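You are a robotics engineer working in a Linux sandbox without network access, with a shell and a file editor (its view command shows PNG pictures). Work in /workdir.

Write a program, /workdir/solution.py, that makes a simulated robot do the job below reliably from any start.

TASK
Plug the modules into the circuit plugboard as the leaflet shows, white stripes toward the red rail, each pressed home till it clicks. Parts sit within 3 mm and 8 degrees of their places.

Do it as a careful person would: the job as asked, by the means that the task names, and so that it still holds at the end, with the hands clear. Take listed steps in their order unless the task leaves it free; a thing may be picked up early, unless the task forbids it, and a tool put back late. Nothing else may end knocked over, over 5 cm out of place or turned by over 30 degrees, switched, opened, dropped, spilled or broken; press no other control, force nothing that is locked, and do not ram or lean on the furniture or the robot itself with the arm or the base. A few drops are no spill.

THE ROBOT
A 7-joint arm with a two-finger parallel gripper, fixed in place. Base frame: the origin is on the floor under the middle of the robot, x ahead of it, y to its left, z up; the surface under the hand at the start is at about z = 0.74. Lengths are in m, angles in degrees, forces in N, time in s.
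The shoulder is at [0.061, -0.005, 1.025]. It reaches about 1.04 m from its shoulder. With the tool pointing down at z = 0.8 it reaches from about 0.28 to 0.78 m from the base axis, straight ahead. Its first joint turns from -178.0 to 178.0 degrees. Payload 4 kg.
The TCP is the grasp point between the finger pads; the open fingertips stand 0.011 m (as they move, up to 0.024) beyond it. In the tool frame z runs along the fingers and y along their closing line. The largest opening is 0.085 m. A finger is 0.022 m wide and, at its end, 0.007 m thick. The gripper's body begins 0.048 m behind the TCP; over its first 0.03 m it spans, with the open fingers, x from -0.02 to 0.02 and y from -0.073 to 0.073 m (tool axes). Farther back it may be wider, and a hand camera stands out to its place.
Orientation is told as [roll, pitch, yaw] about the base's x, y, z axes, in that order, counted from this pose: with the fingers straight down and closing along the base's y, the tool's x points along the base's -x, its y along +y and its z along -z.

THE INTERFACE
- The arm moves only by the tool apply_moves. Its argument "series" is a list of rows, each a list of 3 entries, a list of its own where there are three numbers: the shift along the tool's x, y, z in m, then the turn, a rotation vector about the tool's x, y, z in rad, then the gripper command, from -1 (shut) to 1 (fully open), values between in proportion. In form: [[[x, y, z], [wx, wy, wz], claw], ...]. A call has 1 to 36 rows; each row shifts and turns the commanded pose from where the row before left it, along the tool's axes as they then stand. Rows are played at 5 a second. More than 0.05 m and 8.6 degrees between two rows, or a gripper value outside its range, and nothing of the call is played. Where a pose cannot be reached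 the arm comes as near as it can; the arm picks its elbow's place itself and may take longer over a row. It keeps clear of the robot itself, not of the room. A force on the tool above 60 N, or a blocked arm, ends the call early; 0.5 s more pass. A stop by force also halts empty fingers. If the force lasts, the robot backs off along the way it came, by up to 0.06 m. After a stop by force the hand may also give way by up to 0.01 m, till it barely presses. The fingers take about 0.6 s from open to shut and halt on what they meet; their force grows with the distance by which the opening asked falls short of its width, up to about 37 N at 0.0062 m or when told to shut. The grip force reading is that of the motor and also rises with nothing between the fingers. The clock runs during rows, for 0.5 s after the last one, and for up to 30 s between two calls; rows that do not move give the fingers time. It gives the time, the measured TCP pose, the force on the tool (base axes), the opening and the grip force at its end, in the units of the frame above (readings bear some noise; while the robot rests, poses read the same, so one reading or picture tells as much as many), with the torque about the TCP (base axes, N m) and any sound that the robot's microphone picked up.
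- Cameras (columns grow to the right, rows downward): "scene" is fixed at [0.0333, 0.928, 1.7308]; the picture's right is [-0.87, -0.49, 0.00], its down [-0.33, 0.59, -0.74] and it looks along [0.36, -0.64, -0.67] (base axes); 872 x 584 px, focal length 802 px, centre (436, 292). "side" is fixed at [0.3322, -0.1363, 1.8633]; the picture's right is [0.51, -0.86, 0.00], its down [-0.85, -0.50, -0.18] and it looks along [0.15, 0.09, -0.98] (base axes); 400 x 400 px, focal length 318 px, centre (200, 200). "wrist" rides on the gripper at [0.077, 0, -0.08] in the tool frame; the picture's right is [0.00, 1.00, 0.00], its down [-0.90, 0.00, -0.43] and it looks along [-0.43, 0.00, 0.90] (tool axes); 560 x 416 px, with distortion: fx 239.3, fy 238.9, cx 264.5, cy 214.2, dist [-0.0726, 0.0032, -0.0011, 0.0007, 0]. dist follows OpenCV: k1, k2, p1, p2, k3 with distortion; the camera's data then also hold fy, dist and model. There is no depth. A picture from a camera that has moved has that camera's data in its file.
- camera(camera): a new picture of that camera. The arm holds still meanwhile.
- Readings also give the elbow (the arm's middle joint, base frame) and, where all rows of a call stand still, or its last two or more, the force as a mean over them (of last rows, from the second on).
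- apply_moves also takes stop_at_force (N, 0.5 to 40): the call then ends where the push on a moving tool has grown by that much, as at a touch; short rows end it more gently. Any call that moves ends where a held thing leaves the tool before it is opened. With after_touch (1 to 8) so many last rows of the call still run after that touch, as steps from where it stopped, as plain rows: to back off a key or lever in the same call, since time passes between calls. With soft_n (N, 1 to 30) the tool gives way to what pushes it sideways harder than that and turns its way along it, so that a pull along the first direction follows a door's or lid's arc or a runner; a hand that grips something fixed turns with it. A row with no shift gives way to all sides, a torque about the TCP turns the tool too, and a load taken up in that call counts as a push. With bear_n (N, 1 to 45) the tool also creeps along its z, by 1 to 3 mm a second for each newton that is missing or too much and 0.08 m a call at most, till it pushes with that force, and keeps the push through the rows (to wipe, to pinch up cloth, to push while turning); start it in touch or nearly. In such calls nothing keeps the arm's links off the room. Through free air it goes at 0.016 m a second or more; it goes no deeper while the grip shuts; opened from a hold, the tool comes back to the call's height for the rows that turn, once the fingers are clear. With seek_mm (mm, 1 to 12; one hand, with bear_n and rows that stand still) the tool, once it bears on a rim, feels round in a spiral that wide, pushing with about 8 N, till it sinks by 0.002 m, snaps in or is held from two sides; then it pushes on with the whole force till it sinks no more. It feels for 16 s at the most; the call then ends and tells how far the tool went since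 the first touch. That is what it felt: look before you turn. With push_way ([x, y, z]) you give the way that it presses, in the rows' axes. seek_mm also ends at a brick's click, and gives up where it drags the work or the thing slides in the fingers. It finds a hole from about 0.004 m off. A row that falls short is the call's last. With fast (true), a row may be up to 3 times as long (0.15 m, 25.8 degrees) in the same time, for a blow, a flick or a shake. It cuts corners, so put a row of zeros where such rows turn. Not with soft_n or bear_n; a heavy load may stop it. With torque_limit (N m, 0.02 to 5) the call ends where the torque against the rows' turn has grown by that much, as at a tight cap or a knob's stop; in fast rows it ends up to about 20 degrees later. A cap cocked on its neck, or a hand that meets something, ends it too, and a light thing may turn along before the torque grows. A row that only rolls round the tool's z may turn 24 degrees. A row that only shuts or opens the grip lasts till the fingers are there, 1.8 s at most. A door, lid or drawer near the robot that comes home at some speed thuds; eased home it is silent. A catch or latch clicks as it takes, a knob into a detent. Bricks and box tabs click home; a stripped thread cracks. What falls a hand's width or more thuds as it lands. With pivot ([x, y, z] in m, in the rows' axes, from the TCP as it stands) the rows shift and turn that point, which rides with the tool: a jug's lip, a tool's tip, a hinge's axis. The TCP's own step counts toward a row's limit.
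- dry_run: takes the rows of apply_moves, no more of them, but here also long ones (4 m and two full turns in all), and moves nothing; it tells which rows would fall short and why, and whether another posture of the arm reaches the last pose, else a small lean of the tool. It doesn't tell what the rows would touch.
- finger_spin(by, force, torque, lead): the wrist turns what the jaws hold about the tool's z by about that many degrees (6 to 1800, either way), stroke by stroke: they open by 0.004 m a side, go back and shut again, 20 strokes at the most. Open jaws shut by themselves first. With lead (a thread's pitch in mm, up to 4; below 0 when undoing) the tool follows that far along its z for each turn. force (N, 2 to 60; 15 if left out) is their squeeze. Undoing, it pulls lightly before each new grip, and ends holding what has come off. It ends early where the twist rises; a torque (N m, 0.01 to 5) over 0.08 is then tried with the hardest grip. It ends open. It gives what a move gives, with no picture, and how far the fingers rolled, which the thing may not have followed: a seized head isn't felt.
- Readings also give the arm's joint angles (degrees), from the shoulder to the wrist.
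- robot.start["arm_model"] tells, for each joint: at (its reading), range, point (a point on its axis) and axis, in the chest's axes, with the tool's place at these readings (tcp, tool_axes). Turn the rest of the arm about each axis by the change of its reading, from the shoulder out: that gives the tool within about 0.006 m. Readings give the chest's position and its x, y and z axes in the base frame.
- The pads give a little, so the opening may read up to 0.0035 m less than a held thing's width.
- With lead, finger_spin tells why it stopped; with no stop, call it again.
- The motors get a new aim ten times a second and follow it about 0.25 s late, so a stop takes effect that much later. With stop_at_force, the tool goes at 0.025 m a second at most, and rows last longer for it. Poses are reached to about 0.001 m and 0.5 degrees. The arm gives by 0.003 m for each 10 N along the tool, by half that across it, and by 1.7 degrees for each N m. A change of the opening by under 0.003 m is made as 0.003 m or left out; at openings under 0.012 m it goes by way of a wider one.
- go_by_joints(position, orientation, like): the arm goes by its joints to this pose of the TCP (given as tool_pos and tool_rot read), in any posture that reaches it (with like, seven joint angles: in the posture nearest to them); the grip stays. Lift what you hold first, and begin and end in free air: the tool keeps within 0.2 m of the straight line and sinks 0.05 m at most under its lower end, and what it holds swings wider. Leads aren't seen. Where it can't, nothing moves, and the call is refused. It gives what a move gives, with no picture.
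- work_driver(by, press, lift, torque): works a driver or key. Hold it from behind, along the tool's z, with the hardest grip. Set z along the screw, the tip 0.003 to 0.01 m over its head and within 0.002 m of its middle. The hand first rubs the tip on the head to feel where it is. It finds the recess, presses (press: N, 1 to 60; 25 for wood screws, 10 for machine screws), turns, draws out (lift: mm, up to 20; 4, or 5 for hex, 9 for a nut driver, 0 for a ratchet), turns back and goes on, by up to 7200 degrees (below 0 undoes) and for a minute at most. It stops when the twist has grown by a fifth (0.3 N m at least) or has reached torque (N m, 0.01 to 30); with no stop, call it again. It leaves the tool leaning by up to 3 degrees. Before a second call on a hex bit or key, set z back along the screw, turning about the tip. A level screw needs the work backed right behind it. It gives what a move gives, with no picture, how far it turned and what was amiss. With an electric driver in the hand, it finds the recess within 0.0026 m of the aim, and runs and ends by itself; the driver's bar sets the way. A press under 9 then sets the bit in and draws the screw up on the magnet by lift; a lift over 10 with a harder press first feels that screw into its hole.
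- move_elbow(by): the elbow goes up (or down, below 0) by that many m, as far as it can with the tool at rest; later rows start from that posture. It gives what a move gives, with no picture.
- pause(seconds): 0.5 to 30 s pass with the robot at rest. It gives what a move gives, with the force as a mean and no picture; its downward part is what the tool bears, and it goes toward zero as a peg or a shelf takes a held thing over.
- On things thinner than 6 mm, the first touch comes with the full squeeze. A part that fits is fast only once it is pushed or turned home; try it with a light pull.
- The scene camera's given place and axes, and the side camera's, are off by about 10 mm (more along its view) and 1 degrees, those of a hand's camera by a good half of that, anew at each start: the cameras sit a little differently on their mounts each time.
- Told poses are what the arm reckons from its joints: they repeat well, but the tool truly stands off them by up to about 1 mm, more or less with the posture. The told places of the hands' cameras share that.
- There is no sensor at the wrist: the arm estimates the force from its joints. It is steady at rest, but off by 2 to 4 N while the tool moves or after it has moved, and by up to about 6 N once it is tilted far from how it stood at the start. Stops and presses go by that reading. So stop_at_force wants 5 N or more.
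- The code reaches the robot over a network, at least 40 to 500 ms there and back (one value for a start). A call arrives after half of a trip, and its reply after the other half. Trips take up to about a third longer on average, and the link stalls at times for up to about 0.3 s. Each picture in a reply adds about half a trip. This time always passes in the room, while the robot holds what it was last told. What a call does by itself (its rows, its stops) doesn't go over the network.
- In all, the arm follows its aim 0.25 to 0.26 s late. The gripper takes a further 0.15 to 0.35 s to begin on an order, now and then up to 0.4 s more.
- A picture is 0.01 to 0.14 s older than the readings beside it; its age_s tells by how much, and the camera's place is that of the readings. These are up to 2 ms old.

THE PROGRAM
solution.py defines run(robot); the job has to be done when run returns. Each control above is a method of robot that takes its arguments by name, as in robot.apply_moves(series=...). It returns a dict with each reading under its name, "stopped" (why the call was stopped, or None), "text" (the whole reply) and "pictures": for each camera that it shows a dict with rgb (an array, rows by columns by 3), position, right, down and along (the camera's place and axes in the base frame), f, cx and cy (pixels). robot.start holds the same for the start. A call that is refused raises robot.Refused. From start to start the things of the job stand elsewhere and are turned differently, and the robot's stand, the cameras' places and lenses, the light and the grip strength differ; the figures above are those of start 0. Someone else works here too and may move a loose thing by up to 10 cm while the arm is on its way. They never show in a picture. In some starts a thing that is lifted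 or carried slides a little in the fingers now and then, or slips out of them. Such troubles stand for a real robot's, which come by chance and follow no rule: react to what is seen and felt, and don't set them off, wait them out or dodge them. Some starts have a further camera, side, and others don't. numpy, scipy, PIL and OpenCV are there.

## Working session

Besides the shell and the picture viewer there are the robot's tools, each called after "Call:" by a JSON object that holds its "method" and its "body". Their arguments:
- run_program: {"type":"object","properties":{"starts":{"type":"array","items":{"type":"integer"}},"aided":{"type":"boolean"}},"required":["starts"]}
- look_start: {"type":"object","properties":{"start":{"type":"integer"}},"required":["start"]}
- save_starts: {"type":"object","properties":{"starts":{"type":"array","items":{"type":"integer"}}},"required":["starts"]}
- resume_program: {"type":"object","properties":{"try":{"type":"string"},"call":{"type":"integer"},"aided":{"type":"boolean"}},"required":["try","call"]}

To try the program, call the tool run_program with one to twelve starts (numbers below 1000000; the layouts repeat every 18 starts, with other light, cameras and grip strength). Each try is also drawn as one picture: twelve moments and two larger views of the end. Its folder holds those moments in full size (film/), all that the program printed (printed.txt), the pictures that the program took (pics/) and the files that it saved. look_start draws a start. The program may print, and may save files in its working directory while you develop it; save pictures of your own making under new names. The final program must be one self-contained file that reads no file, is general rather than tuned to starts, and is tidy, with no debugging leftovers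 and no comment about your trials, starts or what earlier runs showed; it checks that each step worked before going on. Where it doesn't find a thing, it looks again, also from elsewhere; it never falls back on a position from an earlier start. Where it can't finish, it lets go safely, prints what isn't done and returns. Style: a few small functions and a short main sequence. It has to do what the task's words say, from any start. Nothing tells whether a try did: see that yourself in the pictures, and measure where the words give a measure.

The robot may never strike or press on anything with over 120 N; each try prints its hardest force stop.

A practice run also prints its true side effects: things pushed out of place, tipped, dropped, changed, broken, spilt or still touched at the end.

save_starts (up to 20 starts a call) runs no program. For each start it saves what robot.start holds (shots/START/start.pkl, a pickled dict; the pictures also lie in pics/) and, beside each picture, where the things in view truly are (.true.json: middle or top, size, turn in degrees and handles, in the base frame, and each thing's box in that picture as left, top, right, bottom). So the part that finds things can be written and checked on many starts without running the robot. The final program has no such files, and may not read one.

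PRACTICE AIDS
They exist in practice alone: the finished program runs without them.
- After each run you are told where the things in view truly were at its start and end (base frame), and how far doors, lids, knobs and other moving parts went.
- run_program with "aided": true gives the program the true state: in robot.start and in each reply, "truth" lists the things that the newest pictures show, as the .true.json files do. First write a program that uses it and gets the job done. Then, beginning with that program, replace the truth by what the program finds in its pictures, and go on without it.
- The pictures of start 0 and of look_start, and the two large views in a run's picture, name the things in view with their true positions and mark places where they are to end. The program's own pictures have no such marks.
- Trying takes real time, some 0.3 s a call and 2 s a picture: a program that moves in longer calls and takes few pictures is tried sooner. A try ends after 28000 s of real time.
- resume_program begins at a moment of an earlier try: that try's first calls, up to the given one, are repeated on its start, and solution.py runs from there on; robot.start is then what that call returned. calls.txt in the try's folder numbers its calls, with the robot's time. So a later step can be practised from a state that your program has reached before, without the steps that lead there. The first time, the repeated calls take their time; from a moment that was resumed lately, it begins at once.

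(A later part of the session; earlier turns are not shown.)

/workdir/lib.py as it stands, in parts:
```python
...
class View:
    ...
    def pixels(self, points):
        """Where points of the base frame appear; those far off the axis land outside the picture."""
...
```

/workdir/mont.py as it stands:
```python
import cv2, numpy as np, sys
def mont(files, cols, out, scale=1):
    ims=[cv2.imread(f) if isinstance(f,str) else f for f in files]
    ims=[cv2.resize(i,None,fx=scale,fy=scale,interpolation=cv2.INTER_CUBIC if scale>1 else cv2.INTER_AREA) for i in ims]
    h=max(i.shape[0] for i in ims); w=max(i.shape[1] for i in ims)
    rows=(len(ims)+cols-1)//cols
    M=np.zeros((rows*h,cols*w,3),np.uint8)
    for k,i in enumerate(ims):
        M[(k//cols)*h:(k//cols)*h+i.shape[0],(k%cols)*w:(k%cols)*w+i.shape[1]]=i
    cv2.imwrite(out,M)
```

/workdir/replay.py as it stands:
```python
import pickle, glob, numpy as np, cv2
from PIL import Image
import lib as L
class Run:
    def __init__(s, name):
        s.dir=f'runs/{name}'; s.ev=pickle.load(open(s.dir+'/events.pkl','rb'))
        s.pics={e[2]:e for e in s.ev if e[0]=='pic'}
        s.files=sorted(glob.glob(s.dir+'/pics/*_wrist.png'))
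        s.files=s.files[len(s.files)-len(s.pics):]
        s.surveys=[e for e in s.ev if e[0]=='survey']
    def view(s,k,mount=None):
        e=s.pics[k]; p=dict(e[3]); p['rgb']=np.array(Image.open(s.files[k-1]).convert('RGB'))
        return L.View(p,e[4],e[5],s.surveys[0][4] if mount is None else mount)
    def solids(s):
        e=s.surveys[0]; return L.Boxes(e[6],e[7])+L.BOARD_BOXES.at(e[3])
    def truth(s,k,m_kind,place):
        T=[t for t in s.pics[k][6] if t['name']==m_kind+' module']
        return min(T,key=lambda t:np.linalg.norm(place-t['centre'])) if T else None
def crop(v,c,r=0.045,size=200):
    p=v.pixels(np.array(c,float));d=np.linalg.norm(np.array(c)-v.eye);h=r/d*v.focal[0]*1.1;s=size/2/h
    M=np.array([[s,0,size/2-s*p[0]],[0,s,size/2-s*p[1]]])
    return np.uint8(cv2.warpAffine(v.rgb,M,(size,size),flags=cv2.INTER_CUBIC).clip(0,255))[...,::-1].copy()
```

```bash
cd /workdir && cat >> replay.py <<'E'
def crop(v,c,r=0.045,size=200):
    p=v.pixels(np.array(c,float));d=np.linalg.norm(np.array(c)-v.eye);h=r/d*v.focal[0]*1.1;s=size/2/h
    M=np.array([[s,0,size/2-s*p[0]],[0,s,size/2-s*p[1]]])
    return np.uint8(cv2.warpAffine(v.rgb,M,(size,size),flags=cv2.INTER_CUBIC).clip(0,255))[...,::-1].copy()
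E
python3 - <<'E'
from replay import *
from mont import mont
r=Run('015_start32')
mont([r.files[k-1] for k in (19,20,21,22,23,41)],3,'v/a.png',0.7)
E
```

```text
(no output)
```

View /workdir/v/a.png

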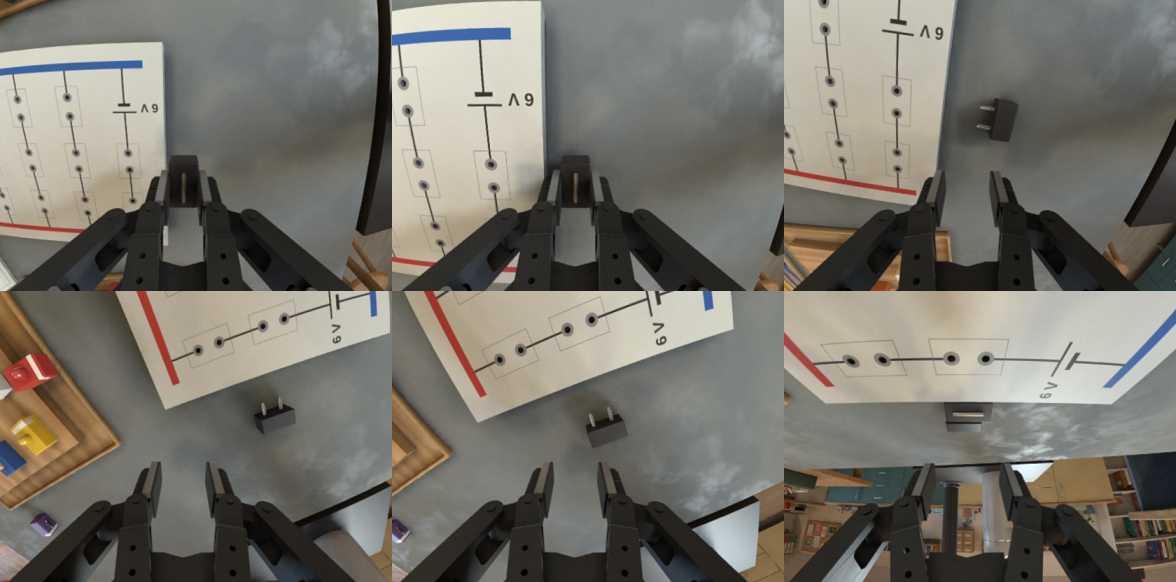

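```bash
cd /workdir && ls && wc -l src/*.py && cat src/p1_base.py src/p2_arm.py
```

```text
build.py
cache
cal0.py
collect1.py
collect2.py
dev.py
devlog.py
geo.py
kin0.py
lib.py
lib_old.py
mem.log
mont.py
mv.py
mv2.py
pics
replay.py
runs
shots
solution.py
solution_dev_bak.py
src
src_bak1
src_bak2
start0
summ.py
t0.txt
t1.py
t10.py
t11.py
t12.py
t13.py
t14.py
t15.py
t16.py
t17.py
t18.py
t19.py
t2.py
t20.py
t21.py
t22.py
t23.py
t24.py
t25.py
t26.py
t27.py
t28.py
t29.py
t3.py
t30.py
t31.out
t31.py
t32.py
t33.py
t34.py
t35.py
t36.py
t37.py
t38.py
t39.py
t4.py
t5.py
t6.py
t7.py
t8.py
t9.py
v
  154 src/p1_base.py
  179 src/p2_arm.py
  163 src/p3_cam.py
  187 src/p4_scene.py
  252 src/p5_fit.py
  148 src/p6_plan.py
  201 src/p7_look.py
  200 src/p8_act.py
 1484 total
"""Plugs the modules of the lamp circuit into the plugboard, in the leaflet's order.

The wrist camera is calibrated on the board's sockets; then board, trays, leaflet and modules are
located. Each module is measured from close by, turned upright (by way of the table where one
grip won't do), measured again in the hand, felt into its sockets and pressed till it clicks.
"""
import functools
import itertools
from dataclasses import dataclass, field

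import cv2
import numpy as np
from scipy import ndimage
from scipy.optimize import least_squares
from scipy.spatial import cKDTree
from scipy.spatial.transform import Rotation

# The leaflet's steps as (kind, column, row): columns count from the battery, rows from the red rail.
CIRCUIT = [
    ("link", 0, 1), ("fuse", 0, 0),
    ("red lamp", 1, 2), ("blue resistor", 1, 1), ("link", 1, 0),
    ("yellow lamp", 2, 2), ("beige resistor", 2, 1), ("diode", 2, 0),
    ("green lamp", 3, 2), ("beige resistor", 3, 1), ("link", 3, 0),
    ("orange lamp", 4, 2), ("blue resistor", 4, 1), ("diode", 4, 0),
]

# Sizes in m. A module's frame lies in the middle of its body: y towards the stripe, z away from the pins.
TABLE_Z = 0.74
BOARD = np.array([0.31, 0.23, 0.03])
BOARD_TOP = TABLE_Z + BOARD[2]
SLOT_PITCH, PIN_PITCH, PIN_LENGTH = 0.058, 0.019, 0.014
BODY = np.array([0.011, 0.019, 0.010])

UP = np.array([0.0, 0.0, 1.0])
FINGERS_DOWN = np.diag([-1.0, 1.0, -1.0])


class Setback(Exception):
    """A step didn't work; the robot has to look again before it goes on."""


# ---------------------------------------------------------------- geometry

def unit(v):
    return v / np.maximum(np.linalg.norm(v, axis=-1, keepdims=True), 1e-12)


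def turn(vector):
    """Rotation matrices for rotation vectors."""
    vector = np.asarray(vector, float)
    return Rotation.from_rotvec(vector.reshape(-1, 3)).as_matrix().reshape(vector.shape + (3,))


def pose(rotation=np.eye(3), position=(0, 0, 0)):
    rotation, position = np.asarray(rotation, float), np.asarray(position, float)
    out = np.zeros(np.broadcast_shapes(rotation.shape[:-2], position.shape[:-1]) + (4, 4))
    out[..., :3, :3], out[..., :3, 3], out[..., 3, 3] = rotation, position, 1
    return out


def flat_pose(x, y, z, yaw):
    return pose(turn(UP * yaw), (x, y, z))


def shifted(frame, by):
    return pose(frame[..., :3, :3], frame[..., :3, 3] + by)


def carry(frame, points):
    """Points given in a frame, expressed in that frame's parent."""
    return points @ np.swapaxes(frame[..., :3, :3], -1, -2) + frame[..., None, :3, 3]


def apart(a, b):
    """Distance and angle (degrees) between two poses."""
    cosine = ((a[..., :3, :3] * b[..., :3, :3]).sum((-1, -2)) - 1) / 2
    return np.linalg.norm(a[..., :3, 3] - b[..., :3, 3], axis=-1), np.degrees(np.arccos(np.clip(cosine, -1, 1)))


def angle_about(a, b, axis):
    return np.degrees(np.arctan2((np.cross(a, b) * axis).sum(-1), (a * b).sum(-1)))


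def grid(*axes):
    return np.array(list(itertools.product(*axes)), float)


@dataclass
class Boxes:
    """Oriented boxes: their frames and half sizes."""
    frames: np.ndarray = field(default_factory=lambda: np.zeros((0, 4, 4)))
    halves: np.ndarray = field(default_factory=lambda: np.zeros((0, 3)))

    @staticmethod
    def spanning(*spans):
        """Boxes from (x0, x1, y0, y1, z0, z1)."""
        spans = np.array(spans, float).reshape(-1, 3, 2)
        return Boxes(pose(position=spans.mean(2)), abs(spans[..., 1] - spans[..., 0]) / 2)

    def at(self, frame):
        return Boxes(frame @ self.frames, self.halves)

    def grown(self, by):
        return Boxes(self.frames, self.halves + by)

    def __add__(self, other):
        return Boxes(np.concatenate([self.frames, other.frames]), np.concatenate([self.halves, other.halves]))

    def near(self, point, radius):
        keep = self.depths(point[None])[:, 0] > -radius
        return Boxes(self.frames[keep], self.halves[keep])

    def depths(self, points):
        """How deep each point lies in each box (below 0: outside)."""
        depth = self.halves[:, None] - abs(carry(np.linalg.inv(self.frames), points))
        return np.minimum(np.minimum(depth[..., 0], depth[..., 1]), depth[..., 2])

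    def pierced(self, origin, points):
        """Whether the lines of sight from origin to the points pass through a box."""
        inverse = np.linalg.inv(self.frames)
        start = carry(inverse, np.reshape(origin, (-1, 3)))
        way = carry(inverse, points) - start + 1e-12
        reach = self.halves[:, None] / abs(way)
        enter, leave = (-start / way - reach).max(-1), (-start / way + reach).min(-1)
        return ((enter < leave) & (enter < 1) & (leave > 0)).any(0)


def box_gaps(rotations, centres, halves, half):
    """Gaps, by separating axes, between boxes (one per last index) and an upright box round the origin."""
    def rolled(values, axis):
        return np.roll(values, -1, axis), np.roll(values, -2, axis)

    size, half, centres = abs(rotations), half[:, None, None], centres[:, None]
    faces = abs(centres) - half - (size * halves).sum(1, keepdims=True)
    own_faces = abs((rotations * centres).sum(0)) - halves - (size * half).sum(0)
    (c1, c2), (r1, r2), (a1, a2) = rolled(centres, 0), rolled(rotations, 0), rolled(half, 0)
    (b1, b2), (s1, s2) = rolled(halves, 0), rolled(size, 1)
    edges = abs(c2 * r1 - c1 * r2) - a1 * abs(r2) - a2 * abs(r1) - b1 * s2 - b2 * s1 - 1e-5
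    edges /= np.sqrt(np.maximum(1 - size * size, 1e-12))
    return np.maximum(np.maximum(faces.max((0, 1)), own_faces.max(0)), edges.max((0, 1)))


def clearance(frames, movers, things, most=0.03):
    """For each frame, the least gap between the boxes riding on it and the things (below 0: overlap)."""
    out, reach = np.full(len(frames), most), np.linalg.norm(movers.halves, axis=1) + most
    centres = carry(frames, movers.frames[:, :3, 3])
    for inverse, half in zip(np.linalg.inv(things.frames), things.halves):
        local = carry(inverse, centres.reshape(-1, 3)).reshape(centres.shape)
        outside = np.maximum(abs(local) - half, 0)
        n, m = np.nonzero(np.einsum("nmi,nmi->nm", outside, outside) < reach ** 2)
        if len(n):
            rotations = (inverse[:3, :3] @ frames[n, :3, :3] @ movers.frames[m, :3, :3]).transpose(1, 2, 0)
            np.minimum.at(out, n, box_gaps(rotations.copy(), local[n, m].T.copy(), movers.halves[m].T.copy(), half))
    return out

# ---------------------------------------------------------------- the arm

FULL_OPENING = 0.085
HAND_BODY = Boxes.spanning(
    (-0.020, 0.020, -0.046, 0.046, -0.105, -0.050), (-0.038, 0.038, -0.038, 0.038, -0.170, -0.102),
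    (-0.056, -0.030, -0.015, 0.015, -0.124, -0.085), (0.030, 0.079, -0.046, 0.046, -0.170, -0.139),
    (-0.043, 0.043, -0.043, 0.043, -0.355, -0.170),
) + Boxes(pose(turn([0, -0.445, 0]), (0.083, 0, -0.101))[None], np.full((1, 3), 0.015))


def fingertip(opening):
    """How far the fingertips stand beyond the TCP."""
    return np.interp(opening, [0, 0.022, 0.038, 0.051, 0.07, 0.085], [0.0242, 0.0236, 0.0223, 0.0203, 0.016, 0.011])


def finger_boxes(opening):
    y, z = opening / 2, fingertip(opening)
    parts = [(0.011, y, y + 0.007, z - 0.038, z), (0.007, y, y + 0.014, z - 0.040, z - 0.006),
             (0.014, y, y + 0.032, z - 0.062, z - 0.042), (0.019, 0, y + 0.030 + (0.085 - opening) * 0.4, -0.1, z - 0.060)]
    return Boxes.spanning(*[(-x, x, side * y0, side * y1, z0, z1) for x, y0, y1, z0, z1 in parts for side in (1, -1)])


def hand_boxes(opening):
    return finger_boxes(opening) + HAND_BODY


def hand_pose(position, yaw, lean=(0, 0, 0)):
    """Fingers down, turned by yaw about the vertical, then leant by a level rotation vector (radians)."""
    return pose(turn(lean) @ turn(np.multiply.outer(yaw, UP)) @ FINGERS_DOWN, position)


def pitched_pose(position, yaw, pitch):
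    """Fingers down, turned by yaw and pitched so that the camera rises (degrees)."""
    return hand_pose(position, np.radians(yaw)) @ pose(turn(np.multiply.outer(np.radians(pitch), [0, 1, 0])))


class Arm:
    """Moves the tool along checked paths and keeps track of the commanded pose."""

    def __init__(self, robot):
        self.robot, self.state, self.sounds = robot, robot.start, []
        model, chest = robot.start["arm_model"], np.array(robot.start["chest position"])
        joints = np.array([model["point"][1], model["point"][3], model["point"][5], model["tcp"]])
        self.links = np.linalg.norm(np.diff(joints, axis=0), axis=1)
        self.shoulder = chest + [*model["point"][0][:2], joints[0, 2]]
        self.aim, self.opening, self.shut = self.tool, FULL_OPENING, False

    @property
    def tool(self):
        rotation = Rotation.from_euler("xyz", self.state["tool_rot"], degrees=True).as_matrix()
        return pose(rotation @ FINGERS_DOWN, self.state["tool_pos"])

    def call(self, control, **arguments):
        try:
            reply = getattr(self.robot, control)(**arguments)
        except self.robot.Refused as refusal:
            raise Setback(f"{control} was refused ({refusal})") from refusal
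        if reply.get("heard"):
            self.sounds.append(str(reply["heard"]))
        if "tool_pos" in reply:
            self.state = reply
        return reply

    def posture(self, tools):
        """Stretch of the arm (1 is straight), bearing, and the three wrist angles, with the elbow up."""
        upper, lower, hand = self.links
        fingers = tools[..., :3, 2]
        wrist = tools[..., :3, 3] - hand * fingers - self.shoulder
        span = np.linalg.norm(wrist, axis=-1, keepdims=True)
        hinge = unit(np.cross(UP, wrist))
        along = (span ** 2 + upper ** 2 - lower ** 2) / (2 * span)
        elbow = (along * wrist + np.sqrt(np.maximum(upper ** 2 - along ** 2, 0)) * np.cross(wrist, hinge)) / span
        forearm = unit(wrist - elbow)
        bend = unit(np.cross(forearm, fingers))
        return (span[..., 0] / (upper + lower), np.degrees(np.arctan2(wrist[..., 1], wrist[..., 0])),
                angle_about(hinge, bend, -forearm), angle_about(forearm, fingers, bend),
                angle_about(-bend, tools[..., :3, 1], -fingers))

    def reaches(self, tools):
        stretch, _, twist, bend, roll = self.posture(tools)
        return (stretch > 0.42) & (stretch < 0.985) & (abs(twist) < 110) & (bend > 18) & (bend < 108) & (abs(roll) < 152)

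    def yaw_and_lean(self, tool, roll=None):
        """The arguments of hand_pose for a tool pose, with the yaw wound as the last joint will be."""
        fingers = tool[:3, 2]
        lean = unit(np.cross(-UP, fingers)) * np.arccos(np.clip(-fingers[2], -1, 1))
        level = turn(-lean) @ tool[:3, :3] @ FINGERS_DOWN
        _, bearing, _, _, planned_roll = self.posture(tool)
        near = np.radians((planned_roll if roll is None else roll) + bearing + 180)
        return near + (np.arctan2(level[1, 0], level[0, 0]) - near + np.pi) % (2 * np.pi) - np.pi, lean

    def route(self, stations):
        """Closely spaced poses from the commanded pose through the stations."""
        keys = [np.hstack([self.aim[:3, 3], *self.yaw_and_lean(self.aim, self.state["joint angles"][6])])]
        keys += [np.hstack([tool[:3, 3], *self.yaw_and_lean(tool)]) for tool in stations]
        steps = []
        for a, b in zip(keys, keys[1:]):
            count = max(np.linalg.norm(b[:3] - a[:3]) / 0.04, np.linalg.norm(b[3:] - a[3:]) / 0.13)
            steps += [*np.linspace(a, b, int(count) + 2)[1:], b]
        steps = np.array(steps)
        return hand_pose(steps[:, :3], steps[:, 3], steps[:, 4:])

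    def rows(self, poses):
        grip = -1.0 if self.shut else min(1.0, 2 * self.opening / FULL_OPENING - 1)
        steps = np.linalg.inv(np.concatenate([self.aim[None], poses[:-1]])) @ poses
        turns = Rotation.from_matrix(steps[:, :3, :3]).as_rotvec()
        return [[step[:3, 3].tolist(), rotation.tolist(), float(grip)] for step, rotation in zip(steps, turns)]

    def can_follow(self, poses):
        """Asks the robot whether the arm gets through the poses."""
        kept = poses[::-1][::-(-len(poses) // 36)][::-1]
        return "would fall short" not in self.call("dry_run", series=self.rows(kept))

    def play(self, poses, **options):
        """Moves through the poses; tells whether the end was reached."""
        for first in range(0, len(poses), 36):
            part = poses[first:first + 36]
            reply = self.call("apply_moves", series=self.rows(part), **options)
            distance, angle = apart(part[-1], self.tool)
            strayed = bool(reply["stopped"]) or distance > 0.006 or angle > 2.5
            error = Rotation.from_matrix(self.tool[:3, :3] @ part[-1, :3, :3].T).as_rotvec()
            self.aim = pose(turn(error * (1 if angle > 2.5 else 0.25)) @ part[-1, :3, :3], self.tool[:3, 3])
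            if strayed:
                return False
            self.aim[:3, 3] += 0.7 * (part[-1, :3, 3] - self.tool[:3, 3])
        return True

    def slide(self, goal, step=0.02, **options):
        """Moves straight to a nearby pose."""
        distance, angle = apart(self.aim, goal)
        share = np.linspace(0, 1, int(max(distance / step, angle / 7)) + 2)[1:, None]
        rotation = Rotation.from_matrix(goal[:3, :3] @ self.aim[:3, :3].T).as_rotvec()
        way = goal[:3, 3] - self.aim[:3, 3]
        return self.play(pose(turn(share * rotation) @ self.aim[:3, :3], self.aim[:3, 3] + share * way), **options)

    def rest(self, rows=1, **options):
        return self.play(np.repeat(self.aim[None], rows, 0), **options)

    def grip(self):
        """Shuts the fingers and returns the gap that is left."""
        self.shut = True
        self.rest(2)
        return self.state["finger_gap"]

    def open(self, opening):
        self.opening, self.shut = opening, False
        self.rest(2)

    def detours(self, goal):
        """Lists of stations that end at the goal, the most direct first."""
        yield [goal]
        ends = self.aim, goal
        for height in (0.86, 0.92):
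            yield [shifted(end, UP * max(0, height - end[2, 3])) for end in ends] + [goal]
        for height, radius in ((0.90, 0.66), (0.94, 0.55), (1.0, 0.48)):
            inner = []
            for end in ends:
                yaw, lean = self.yaw_and_lean(end)
                place = end[:2, 3] * min(1, radius / np.linalg.norm(end[:2, 3]))
                inner.append(hand_pose([*place, max(height, end[2, 3])], yaw, lean * 0.5))
            yield inner + [goal]
            yield [shifted(self.aim, UP * 0.04)] + inner + [shifted(goal, UP * 0.04), goal]

    def travel(self, goal, obstacles, load=Boxes()):
        """Goes to the goal by the first way that is clear and within reach; tells whether there is one."""
        movers = hand_boxes(self.opening) + load
        ends = np.array([self.aim, goal])
        end_gaps = clearance(ends, movers, obstacles)
        for stations in self.detours(goal):
            poses = self.route(stations)
            away = np.linalg.norm(poses[:, None, :3, 3] - ends[:, :3, 3], axis=-1)
            needed = np.minimum(0.02, (end_gaps - 0.003 + 0.15 * away).min(1))
            if (clearance(poses, movers, obstacles) >= needed).all() and self.can_follow(poses):
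                if self.play(poses):
                    return True
                raise Setback("the arm was stopped on its way")
        return False
```

```bash
cd /workdir && cat src/p3_cam.py src/p4_scene.py
```

```text
# ---------------------------------------------------------------- pictures

CAMERA_IN_TOOL = pose(np.array([[0, -0.9025, -0.4308], [1, 0, 0], [0, -0.4308, 0.9025]]), (0.077, 0, -0.08))


class View:
    """A picture of the wrist camera. The mount corrects the camera's told place."""

    def __init__(self, picture, tool, opening, mount):
        self.rgb = np.asarray(picture["rgb"])[..., :3].astype(np.float32)
        axes = np.column_stack([picture["right"], picture["down"], picture["along"]])
        self.told = pose(Rotation.from_matrix(axes).as_matrix(), picture["position"])
        self.tool, self.opening, self.frame = tool, opening, self.told @ mount
        self.focal = np.array([picture["f"], picture.get("fy", picture["f"])])
        self.centre = np.array([picture["cx"], picture["cy"]]) - 0.5
        self.distortion = np.array(picture.get("dist", np.zeros(5)), float)

    @property
    def eye(self):
        return self.frame[:3, 3]

    def dots(self):
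        return dark_dots(self)

    def pixels(self, points):
        """Where points of the base frame appear; those far off the axis land outside the picture."""
        local = (points - self.eye) @ self.frame[:3, :3]
        depth = np.maximum(local[..., 2], 1e-3)
        x, y = np.clip(local[..., 0] / depth, -1.7, 1.7), np.clip(local[..., 1] / depth, -1.3, 1.3)
        k1, k2, p1, p2, k3 = self.distortion
        r2 = x * x + y * y
        gain = 1 + r2 * (k1 + r2 * (k2 + r2 * k3)) + 2 * (p1 * y + p2 * x)
        return np.stack([x * gain + p2 * r2, y * gain + p1 * r2], -1) * self.focal + self.centre

    def rays(self, pixels):
        matrix = np.array([[self.focal[0], 0, self.centre[0]], [0, self.focal[1], self.centre[1]], [0, 0, 1]])
        flat = cv2.undistortPoints(np.vstack([pixels, self.centre])[:, None], matrix, self.distortion)[:-1, 0]
        return np.column_stack([flat, np.ones(len(flat))]) @ self.frame[:3, :3].T

    def on_level(self, pixels, height):
        """The points at a height that the pixels show."""
        rays = self.rays(pixels)
        return self.eye + rays * (height - self.eye[2]) / np.minimum(rays[:, 2:], -1e-3)

    def unhidden(self, margin=3):
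        """1 where the hand doesn't cover the picture, else 0."""
        mask = np.ones(self.rgb.shape[:2], np.uint8)
        hand = (finger_boxes(self.opening) + Boxes(HAND_BODY.frames[:1], HAND_BODY.halves[:1])).at(self.tool)
        for frame, half in zip(hand.frames, hand.halves):
            outline = cv2.convexHull(np.int32(self.pixels(carry(frame, grid(*[(-1, 0, 1)] * 3) * half)).round()))
            cv2.fillConvexPoly(mask, outline, 0)
        return cv2.erode(mask, np.ones((2 * margin + 1,) * 2, np.uint8)).astype(np.float32)


def sample(image, pixels):
    """The image's values at the pixels, interpolated; 0 outside."""
    flat = np.asarray(pixels, np.float32).reshape(-1, 2)
    padded = np.concatenate([flat, np.zeros((-len(flat) % 512 + 512, 2), np.float32)]).reshape(-1, 512, 2)
    values = cv2.remap(image, padded, None, cv2.INTER_LINEAR)
    return values.reshape((-1,) + image.shape[2:])[:len(flat)].reshape(pixels.shape[:-1] + image.shape[2:])


# ---------------------------------------------------------------- the board

def slot_in_board(column, row):
    """The pose of a plugged-in module. The board's frame lies on its top, y towards the red rail."""
    return pose(position=((column - 2) * SLOT_PITCH, (1 - row) * SLOT_PITCH, BODY[2]))


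LEVEL_DOUBTS = np.array([0, -0.008, 0.008, -0.016, 0.016])
SOCKETS = np.array([slot_in_board(column, row)[:3, 3] + (0, side * PIN_PITCH / 2, -BODY[2])
                    for _, column, row in CIRCUIT for side in (1, -1)])


def dark_dots(view, paleness=0.55):
    """The pixels of small, round, dark spots on a light ground that is at least so pale."""
    grey = cv2.GaussianBlur(np.log(view.rgb.mean(2) + 5), (0, 0), 1.8)
    xx, yy, xy = [cv2.Sobel(grey, -1, *orders, scale=0.25) for orders in ((2, 0), (0, 2), (1, 1))]
    depth, stretch = (xx + yy) / 2, np.hypot((xx - yy) / 2, xy)
    ground = cv2.medianBlur(np.uint8(view.rgb), 15).astype(np.float32)
    plain = (ground.min(2) > paleness * ground.max(2)) & (ground.mean(2) > 70) & (view.unhidden() > 0)
    peaks = (depth == ndimage.maximum_filter(depth, 7)) & (depth > 0.02) & (stretch < 0.45 * depth) & plain
    y, x = np.array(np.nonzero(peaks[3:-3, 3:-3])) + 3

    def vertex(before, after):
        return (before - after) / (2 * (before + after - 2 * depth[y, x]) - 1e-9)

    return np.column_stack([x + vertex(depth[y, x - 1], depth[y, x + 1]), y + vertex(depth[y - 1, x], depth[y + 1, x])])


def rail_contrast(view, boards):
    """How red the red rail and how blue the blue rail look, if the board lay at these poses."""
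    rails = grid(np.linspace(-0.12, 0.12, 13), (0.096, -0.096), [0])
    colours = np.log(sample(view.rgb, view.pixels(carry(boards, rails))) + 10)
    return ((colours[..., 0] - colours[..., 2]) * np.sign(rails[:, 1])).mean(-1)


def guess_board(views):
    """The board's pose, to a cm or so, from the view in which most sockets line up; or None."""
    best, most = None, 12
    for view, height in itertools.product(views, BOARD_TOP + LEVEL_DOUBTS):
        spots = view.on_level(view.dots, height)
        spots = spots[np.linalg.norm(spots - view.eye, axis=1) < 0.45]
        tree = cKDTree(spots)
        pairs = tree.query_pairs(SLOT_PITCH * 1.05, output_type="ndarray")
        pairs = np.concatenate([pairs, pairs[:, ::-1]])
        pairs = pairs[np.linalg.norm(spots[pairs[:, 0]] - spots[pairs[:, 1]], axis=1) > SLOT_PITCH * 0.95]
        if not len(pairs):
            continue
        way = spots[pairs[:, 1]] - spots[pairs[:, 0]]
        frames = pose(turn(np.outer(np.arctan2(way[:, 1], way[:, 0]), UP)), spots[pairs[:, 0]])
        boards = (frames[:, None] @ pose(position=-SOCKETS[8:20])).reshape(-1, 4, 4)
        misses = tree.query(carry(boards, SOCKETS), distance_upper_bound=0.006)[0]
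        scores = np.maximum(1 - (misses / 0.006) ** 2, 0).sum(1)
        top = np.argsort(-scores)[:200]
        scores = scores[top] + 8 * rail_contrast(view, boards[top])
        if scores.max() > most:
            best, most = shifted(boards[top[scores.argmax()]], UP * (BOARD_TOP - height)), scores.max()
    return best


def matched_sockets(view, board, slack):
    """Sockets and the dark dots that show them, if the board may appear up to slack off its place."""
    sockets, best, most = carry(board, SOCKETS), (SOCKETS[:0], view.dots[:0]), 4
    for height in board[2, 3] + (LEVEL_DOUBTS if slack > 0.01 else np.zeros(1)):
        offsets = (view.on_level(view.dots, height)[None] - sockets[:, None])[..., :2]
        near = np.linalg.norm(sockets - view.eye, axis=1) < 0.38
        socket, dot = np.nonzero((np.linalg.norm(offsets, axis=-1) < slack) & near[:, None])
        offsets = offsets[socket, dot]
        agree = np.maximum(1 - ((offsets[:, None] - offsets) ** 2).sum(-1) / 0.004 ** 2, 0)
        if agree.sum(1).max(initial=0) > most:
            good, most = agree[agree.sum(1).argmax()] > 0, agree.sum(1).max()
            best = SOCKETS[socket[good]], view.dots[dot[good]]
    return best


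def adjust_board(views, board, mount=None, slacks=(0.03, 0.03, 0.005, 0.002)):
    """Fits the board's pose to the sockets in the views, and the camera's mount too if one is given.

    Returns the board, the mount and the number of sockets that fit.
    """
    def apply(change):
        if mount is None:
            return board @ flat_pose(*change[:2], 0, change[2]), None
        fitted = mount @ pose(turn(change[7:]), change[4:7])
        for view in views:
            view.frame = view.told @ fitted
        return board @ flat_pose(*change[:2], change[3], change[2]), fitted

    def errors(change):
        moved, _ = apply(change)
        misses = [(view.pixels(carry(moved, sockets)) - dots).ravel() for view, (sockets, dots) in zip(views, matches)]
        return np.concatenate(misses + [change * 20, [(moved[2, 3] - BOARD_TOP) * 500]])

    change = np.zeros(3 if mount is None else 10)
    for slack in slacks:
        moved, _ = apply(change)
        matches = [matched_sockets(view, moved, slack) for view in views]
        change = least_squares(errors, change, loss="soft_l1", f_scale=0.4, x_scale=0.01).x
    return *apply(change), sum(len(dots) for _, dots in matches)


# ---------------------------------------------------------------- the other things on the table

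MAP_CELL = 0.002
MAP_X, MAP_Y = np.arange(0.26, 1.0, MAP_CELL), np.arange(-0.8, 0.95, MAP_CELL)
RIM, HOLDER = 0.011, 0.021

TABLE_BOXES = Boxes.spanning((0.15, 1.3, -1.0, 1.0, TABLE_Z - 0.1, TABLE_Z))
BOARD_BOXES = Boxes(pose(position=[(0, 0, -BOARD[2] / 2)]), BOARD[None] / 2)
TRAY_BOXES = Boxes.spanning(
    (-0.155, 0.155, -0.13, 0.13, 0, 0.005), (-0.125, 0.125, -0.095, 0.095, 0, HOLDER),
    (-0.155, -0.150, -0.13, 0.13, 0, RIM), (0.150, 0.155, -0.13, 0.13, 0, RIM),
    (-0.155, 0.155, -0.13, -0.125, 0, RIM), (-0.155, 0.155, 0.125, 0.13, 0, RIM))
CORD_TRAY_BOXES = Boxes.spanning((0, 0.2, -0.155, 0.155, 0, RIM), (0.015, 0.2, -0.14, 0.14, 0, 0.018))
LEAFLET_BOXES = (Boxes.spanning((-0.002, 0.03, -0.212, 0.212, 0, 0.305)).at(pose(turn([0, np.radians(30), 0])))
                 + Boxes.spanning((0, 0.16, -0.212, 0.212, 0, 0.005)))


def board_white(views, board):
    """The colour of the board's blank parts, against which other colours are judged."""
    blank = carry(board, grid((np.arange(4) - 1.5) * SLOT_PITCH, np.linspace(-0.08, 0.08, 9), [0]))
    seen = [sample(view.rgb, view.pixels(blank))[sample(view.unhidden(), view.pixels(blank)) > 0.99] for view in views]
    return np.percentile(np.concatenate(seen), 60, axis=0).astype(np.float32)


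def tones(view, white):
    """Per pixel: redness, blueness (both against green) and brightness, as logarithms; the board's are 0."""
    logs = np.log((cv2.GaussianBlur(view.rgb, (0, 0), 0.7) + 8) / (white + 8))
    return np.dstack([logs[..., 0] - logs[..., 1], logs[..., 2] - logs[..., 1], logs.max(2)])


def ramp(value, low, high):
    return np.clip((value - low) / (high - low), 0, 1).astype(np.float32)


def level_map(views, images, height, board):
    """For each cell of the map, the least value that the views show at that height; 0 if the board hides it."""
    cells = np.stack([*np.meshgrid(MAP_X, MAP_Y), np.full((len(MAP_Y), len(MAP_X)), height)], -1)
    least = np.full(cells.shape[:2], np.inf, np.float32)
    for view, image in zip(views, images):
        seen = unit(view.eye - cells)[..., 2] > 0.68
        pixels = view.pixels(cells[seen])
        hidden = (sample(view.unhidden(), pixels) < 0.99) | BOARD_BOXES.at(board).grown(0.002).pierced(view.eye, cells[seen])
        least[seen] = np.minimum(least[seen], np.where(hidden, np.inf, sample(image, pixels)))
    return np.where(np.isfinite(least), least, 0).astype(np.float32)


def map_pixels(points):
    return (points[..., :2] - (MAP_X[0], MAP_Y[0])) / MAP_CELL


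def blank_out(chart, frame, half):
    cv2.fillConvexPoly(chart, np.int32(map_pixels(carry(frame, np.array(
        [(-1, -1, 0), (-1, 1, 0), (1, 1, 0), (1, -1, 0)]) * (*half, 0)))), 0)


def climb(score, frames, shift, tilt, rounds, tries=24):
    """Improves each frame's score by random steps in its own axes that shrink round by round."""
    random, scores = np.random.default_rng(0), score(frames)
    for size in np.geomspace(1, 0.15, rounds):
        steps = random.normal(size=(2, len(frames), tries, 3)) * size
        steps *= random.random(steps.shape) < 0.6
        trials = frames[:, None] @ pose(turn(steps[0] * tilt), steps[1] * shift)
        values = score(trials.reshape(-1, 4, 4)).reshape(len(frames), tries)
        best = trials[np.arange(len(frames)), values.argmax(1)]
        frames = np.where((values.max(1) > scores)[:, None, None], best, frames)
        scores = np.maximum(scores, values.max(1))
    return frames, scores


def find_outline(chart, corners, yaws):
    """Where on the table an outline (inside to the left of its run) best bounds a bright area, and how well."""
    corners = np.column_stack([corners, np.zeros(len(corners))])
    points = np.concatenate([np.linspace(a, b, 10)[1:-1] for a, b in zip(corners, corners[1:])])
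    inward = np.repeat(np.cross(UP, unit(np.diff(corners, axis=0))), 8, 0)

    def contrast(blur):
        soft = cv2.GaussianBlur(chart, (0, 0), blur / MAP_CELL)
        return lambda frames: (sample(soft, map_pixels(carry(frames, points + inward * blur * 1.5)))
                               - sample(soft, map_pixels(carry(frames, points - inward * blur * 1.5)))).mean(-1)

    coarse, places = contrast(0.008), grid(MAP_X[::6], MAP_Y[::6], [TABLE_Z])
    starts = [places[coarse(pose(turn(UP * yaw), places)).argmax()] for yaw in yaws]
    frames = pose(turn(np.outer(yaws, UP)), starts)
    frames, _ = climb(coarse, frames, (0.006, 0.006, 0), (0, 0, 0.04), 6)
    frames, scores = climb(contrast(0.002), frames, (0.003, 0.003, 0), (0, 0, 0.015), 10)
    return frames[scores.argmax()], scores.max()


def find_table_edges(views, white, board):
    """The y of the table's right and left edge: where the look of the clear strip before the board changes most."""
    strip = np.stack(np.broadcast_arrays(np.arange(0.3, 0.46, 0.01)[:, None], MAP_Y, TABLE_Z), -1)
    steps = []
    for view in views:
        pixels = view.pixels(strip)
        shade = sample(tones(view, white) * np.float32([3, 3, 1]), pixels)
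        seen = (sample(view.unhidden(), pixels) > 0.99) & (unit(view.eye - strip)[..., 2] > 0.55)
        step = np.linalg.norm(np.roll(shade, 3, 1) - np.roll(shade, -3, 1), axis=-1)
        steps.append(np.ma.masked_where(~(np.roll(seen, 3, 1) & np.roll(seen, -3, 1)), np.minimum(step, 0.6)))
    profile = np.ma.median(np.ma.concatenate(steps), 0).filled(0)
    edges = []
    for side in (-1, 1):
        outward = side * (MAP_Y - board[1, 3])
        merit = np.where(outward > 0.45, profile - 2 * np.maximum(outward - 0.55, 0), -1)
        edges.append(MAP_Y[merit.argmax()])
    return edges


def find_fixtures(views, white, board, edges):
    """The module trays' frames, and boxes for them, the cord trays, the leaflet and what lies beyond the edges."""
    shades = [tones(view, white) for view in views]
    wood = level_map(views, [ramp(shade[..., 0] - shade[..., 1], 0.2, 0.4) for shade in shades], TABLE_Z + RIM, board)
    wood[(MAP_Y < edges[0]) | (MAP_Y > edges[1])] = 0
    paper = level_map(views, [ramp(shade[..., 2], -0.9, -0.1) * ramp(shade[..., 0] - shade[..., 1], 0.3, 0.15)
                              for shade in shades], TABLE_Z + 0.004, board)
    paper[:, MAP_X < board[0, 3]] = 0
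    paper = np.maximum.accumulate(cv2.morphologyEx(paper, cv2.MORPH_OPEN, np.ones((25, 1), np.uint8)), 1)
    facing = np.radians(np.arange(-20, 21, 5))
    leaflet, fit = find_outline(paper, [(0.05, 0.21), (0, 0.21), (0, -0.21), (0.05, -0.21)], facing)
    if fit < 0.15:
        raise Setback("the leaflet isn't found")
    trays, boxes = [], TABLE_BOXES + LEAFLET_BOXES.at(shifted(leaflet, -0.002 * leaflet[:3, 0]))
    boxes += Boxes.spanning((0, 1.3, edges[0] - 0.3, edges[0], 0.6, 1.5), (0, 1.3, edges[1], edges[1] + 0.3, 0.6, 1.5))
    for _ in range(2):
        outline = np.array([(1, 1), (-1, 1), (-1, -1), (1, -1), (1, 1)]) * TRAY_BOXES.halves[0, :2]
        tray, fit = find_outline(wood, outline, np.radians(np.arange(-90, 90, 6)))
        if fit > 0.4:
            trays.append(tray)
            boxes += TRAY_BOXES.at(tray)
            blank_out(wood, tray, TRAY_BOXES.halves[0, :2] + 0.004)
    wood[:, MAP_X < leaflet[0, 3] - 0.1] = 0
    wood = cv2.morphologyEx(wood, cv2.MORPH_CLOSE, np.ones((1, 13), np.uint8))
    for _ in range(2):
        tray, fit = find_outline(wood, [(0.1, 0.155), (0, 0.155), (0, -0.155), (0.1, -0.155)], facing)
        if fit > 0.3:
            boxes += CORD_TRAY_BOXES.at(tray)
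            blank_out(wood, tray, (0.25, 0.165))
    return trays, boxes


def find_holes(views, trays):
    """The poses that a module would have in each free pair of holes of the trays, either way round."""
    frames = []
    spots = [(view, view.on_level(dark_dots(view, paleness=0.2), TABLE_Z + HOLDER)) for view in views]
    spots = np.concatenate([points[unit(view.eye - points)[:, 2] > 0.75] for view, points in spots])
    for tray in trays:
        points = spots[(abs(carry(np.linalg.inv(tray), spots))[:, :2] < TRAY_BOXES.halves[1, :2] - 0.01).all(1)]
        together = np.linalg.norm(points[:, None] - points, axis=-1) < 0.002
        first = (together.sum(1) >= 2) & (together.argmax(1) == np.arange(len(points))) if len(points) else []
        for a, b in itertools.permutations([points[group].mean(0) for group in together[first]], 2):
            way = np.sign((a - b) @ tray[:3, 0]) * tray[:3, 0]
            if np.linalg.norm(a - b - PIN_PITCH * way) < 0.0015:
                frames.append(pose(np.column_stack([np.cross(way, UP), way, UP]), (a + b) / 2 + BODY[2] * UP))
    return np.reshape(frames, (-1, 4, 4))


# ---------------------------------------------------------------- where to look from

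def viewpoints(arm, target, obstacles):
    """Reachable, clear tool poses from which the camera sees a point from close by, with their drawbacks."""
    options = grid(range(0, 360, 30), (0, 20, 40), range(0, 360, 45), (14, 30), (0.15, 0.19, 0.24))
    yaw, pitch, bearing, slant, distance = options.T
    bearing, slant = np.radians(bearing), np.radians(slant)
    way = np.column_stack([np.sin(slant) * np.cos(bearing), np.sin(slant) * np.sin(bearing), np.cos(slant)])
    tools = pitched_pose((0, 0, 0), yaw, pitch)
    cameras = tools @ CAMERA_IN_TOOL
    tools[:, :3, 3] = target + way * distance[:, None] - cameras[:, :3, 3]
    x, y, z = np.einsum("nij,ni->jn", cameras[:, :3, :3], -way)
    framed = (y > -0.55 * z) & (((abs(x) < 0.7 * z) & (y < 0.02 * z)) | ((abs(x) < 0.16 * z) & (y < 0.45 * z)))
    keep = np.nonzero(framed & arm.reaches(tools) & (tools[:, 2, 3] > TABLE_Z + 0.085))[0]
    keep = keep[clearance(tools[keep], hand_boxes(FULL_OPENING), obstacles) > 0.02]
    eyes = target + way[keep] * distance[keep, None]
    around = target + grid((-0.012, 0.012), (-0.012, 0.012), [0.006])
    hidden = np.array([obstacles.pierced(eye, around).mean() for eye in eyes])
    return tools[keep], way[keep], 8 * distance[keep] + 2 * hidden


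def next_viewpoints(arm, target, obstacles, earlier):
    """The best few tool poses for a further look at a point, given the views of it so far."""
    tools, ways, cost = viewpoints(arm, target, obstacles)
    distance, angle = apart(tools, arm.aim)
    cost = cost + distance + angle / 250
    if earlier:
        likeness = (ways @ unit(np.array([view.eye for view in earlier]) - target).T).max(1)
        cost -= np.minimum(np.degrees(np.arccos(np.clip(likeness, -1, 1))), 48) / 30
    return tools[np.argsort(cost)[:40:4]]
```

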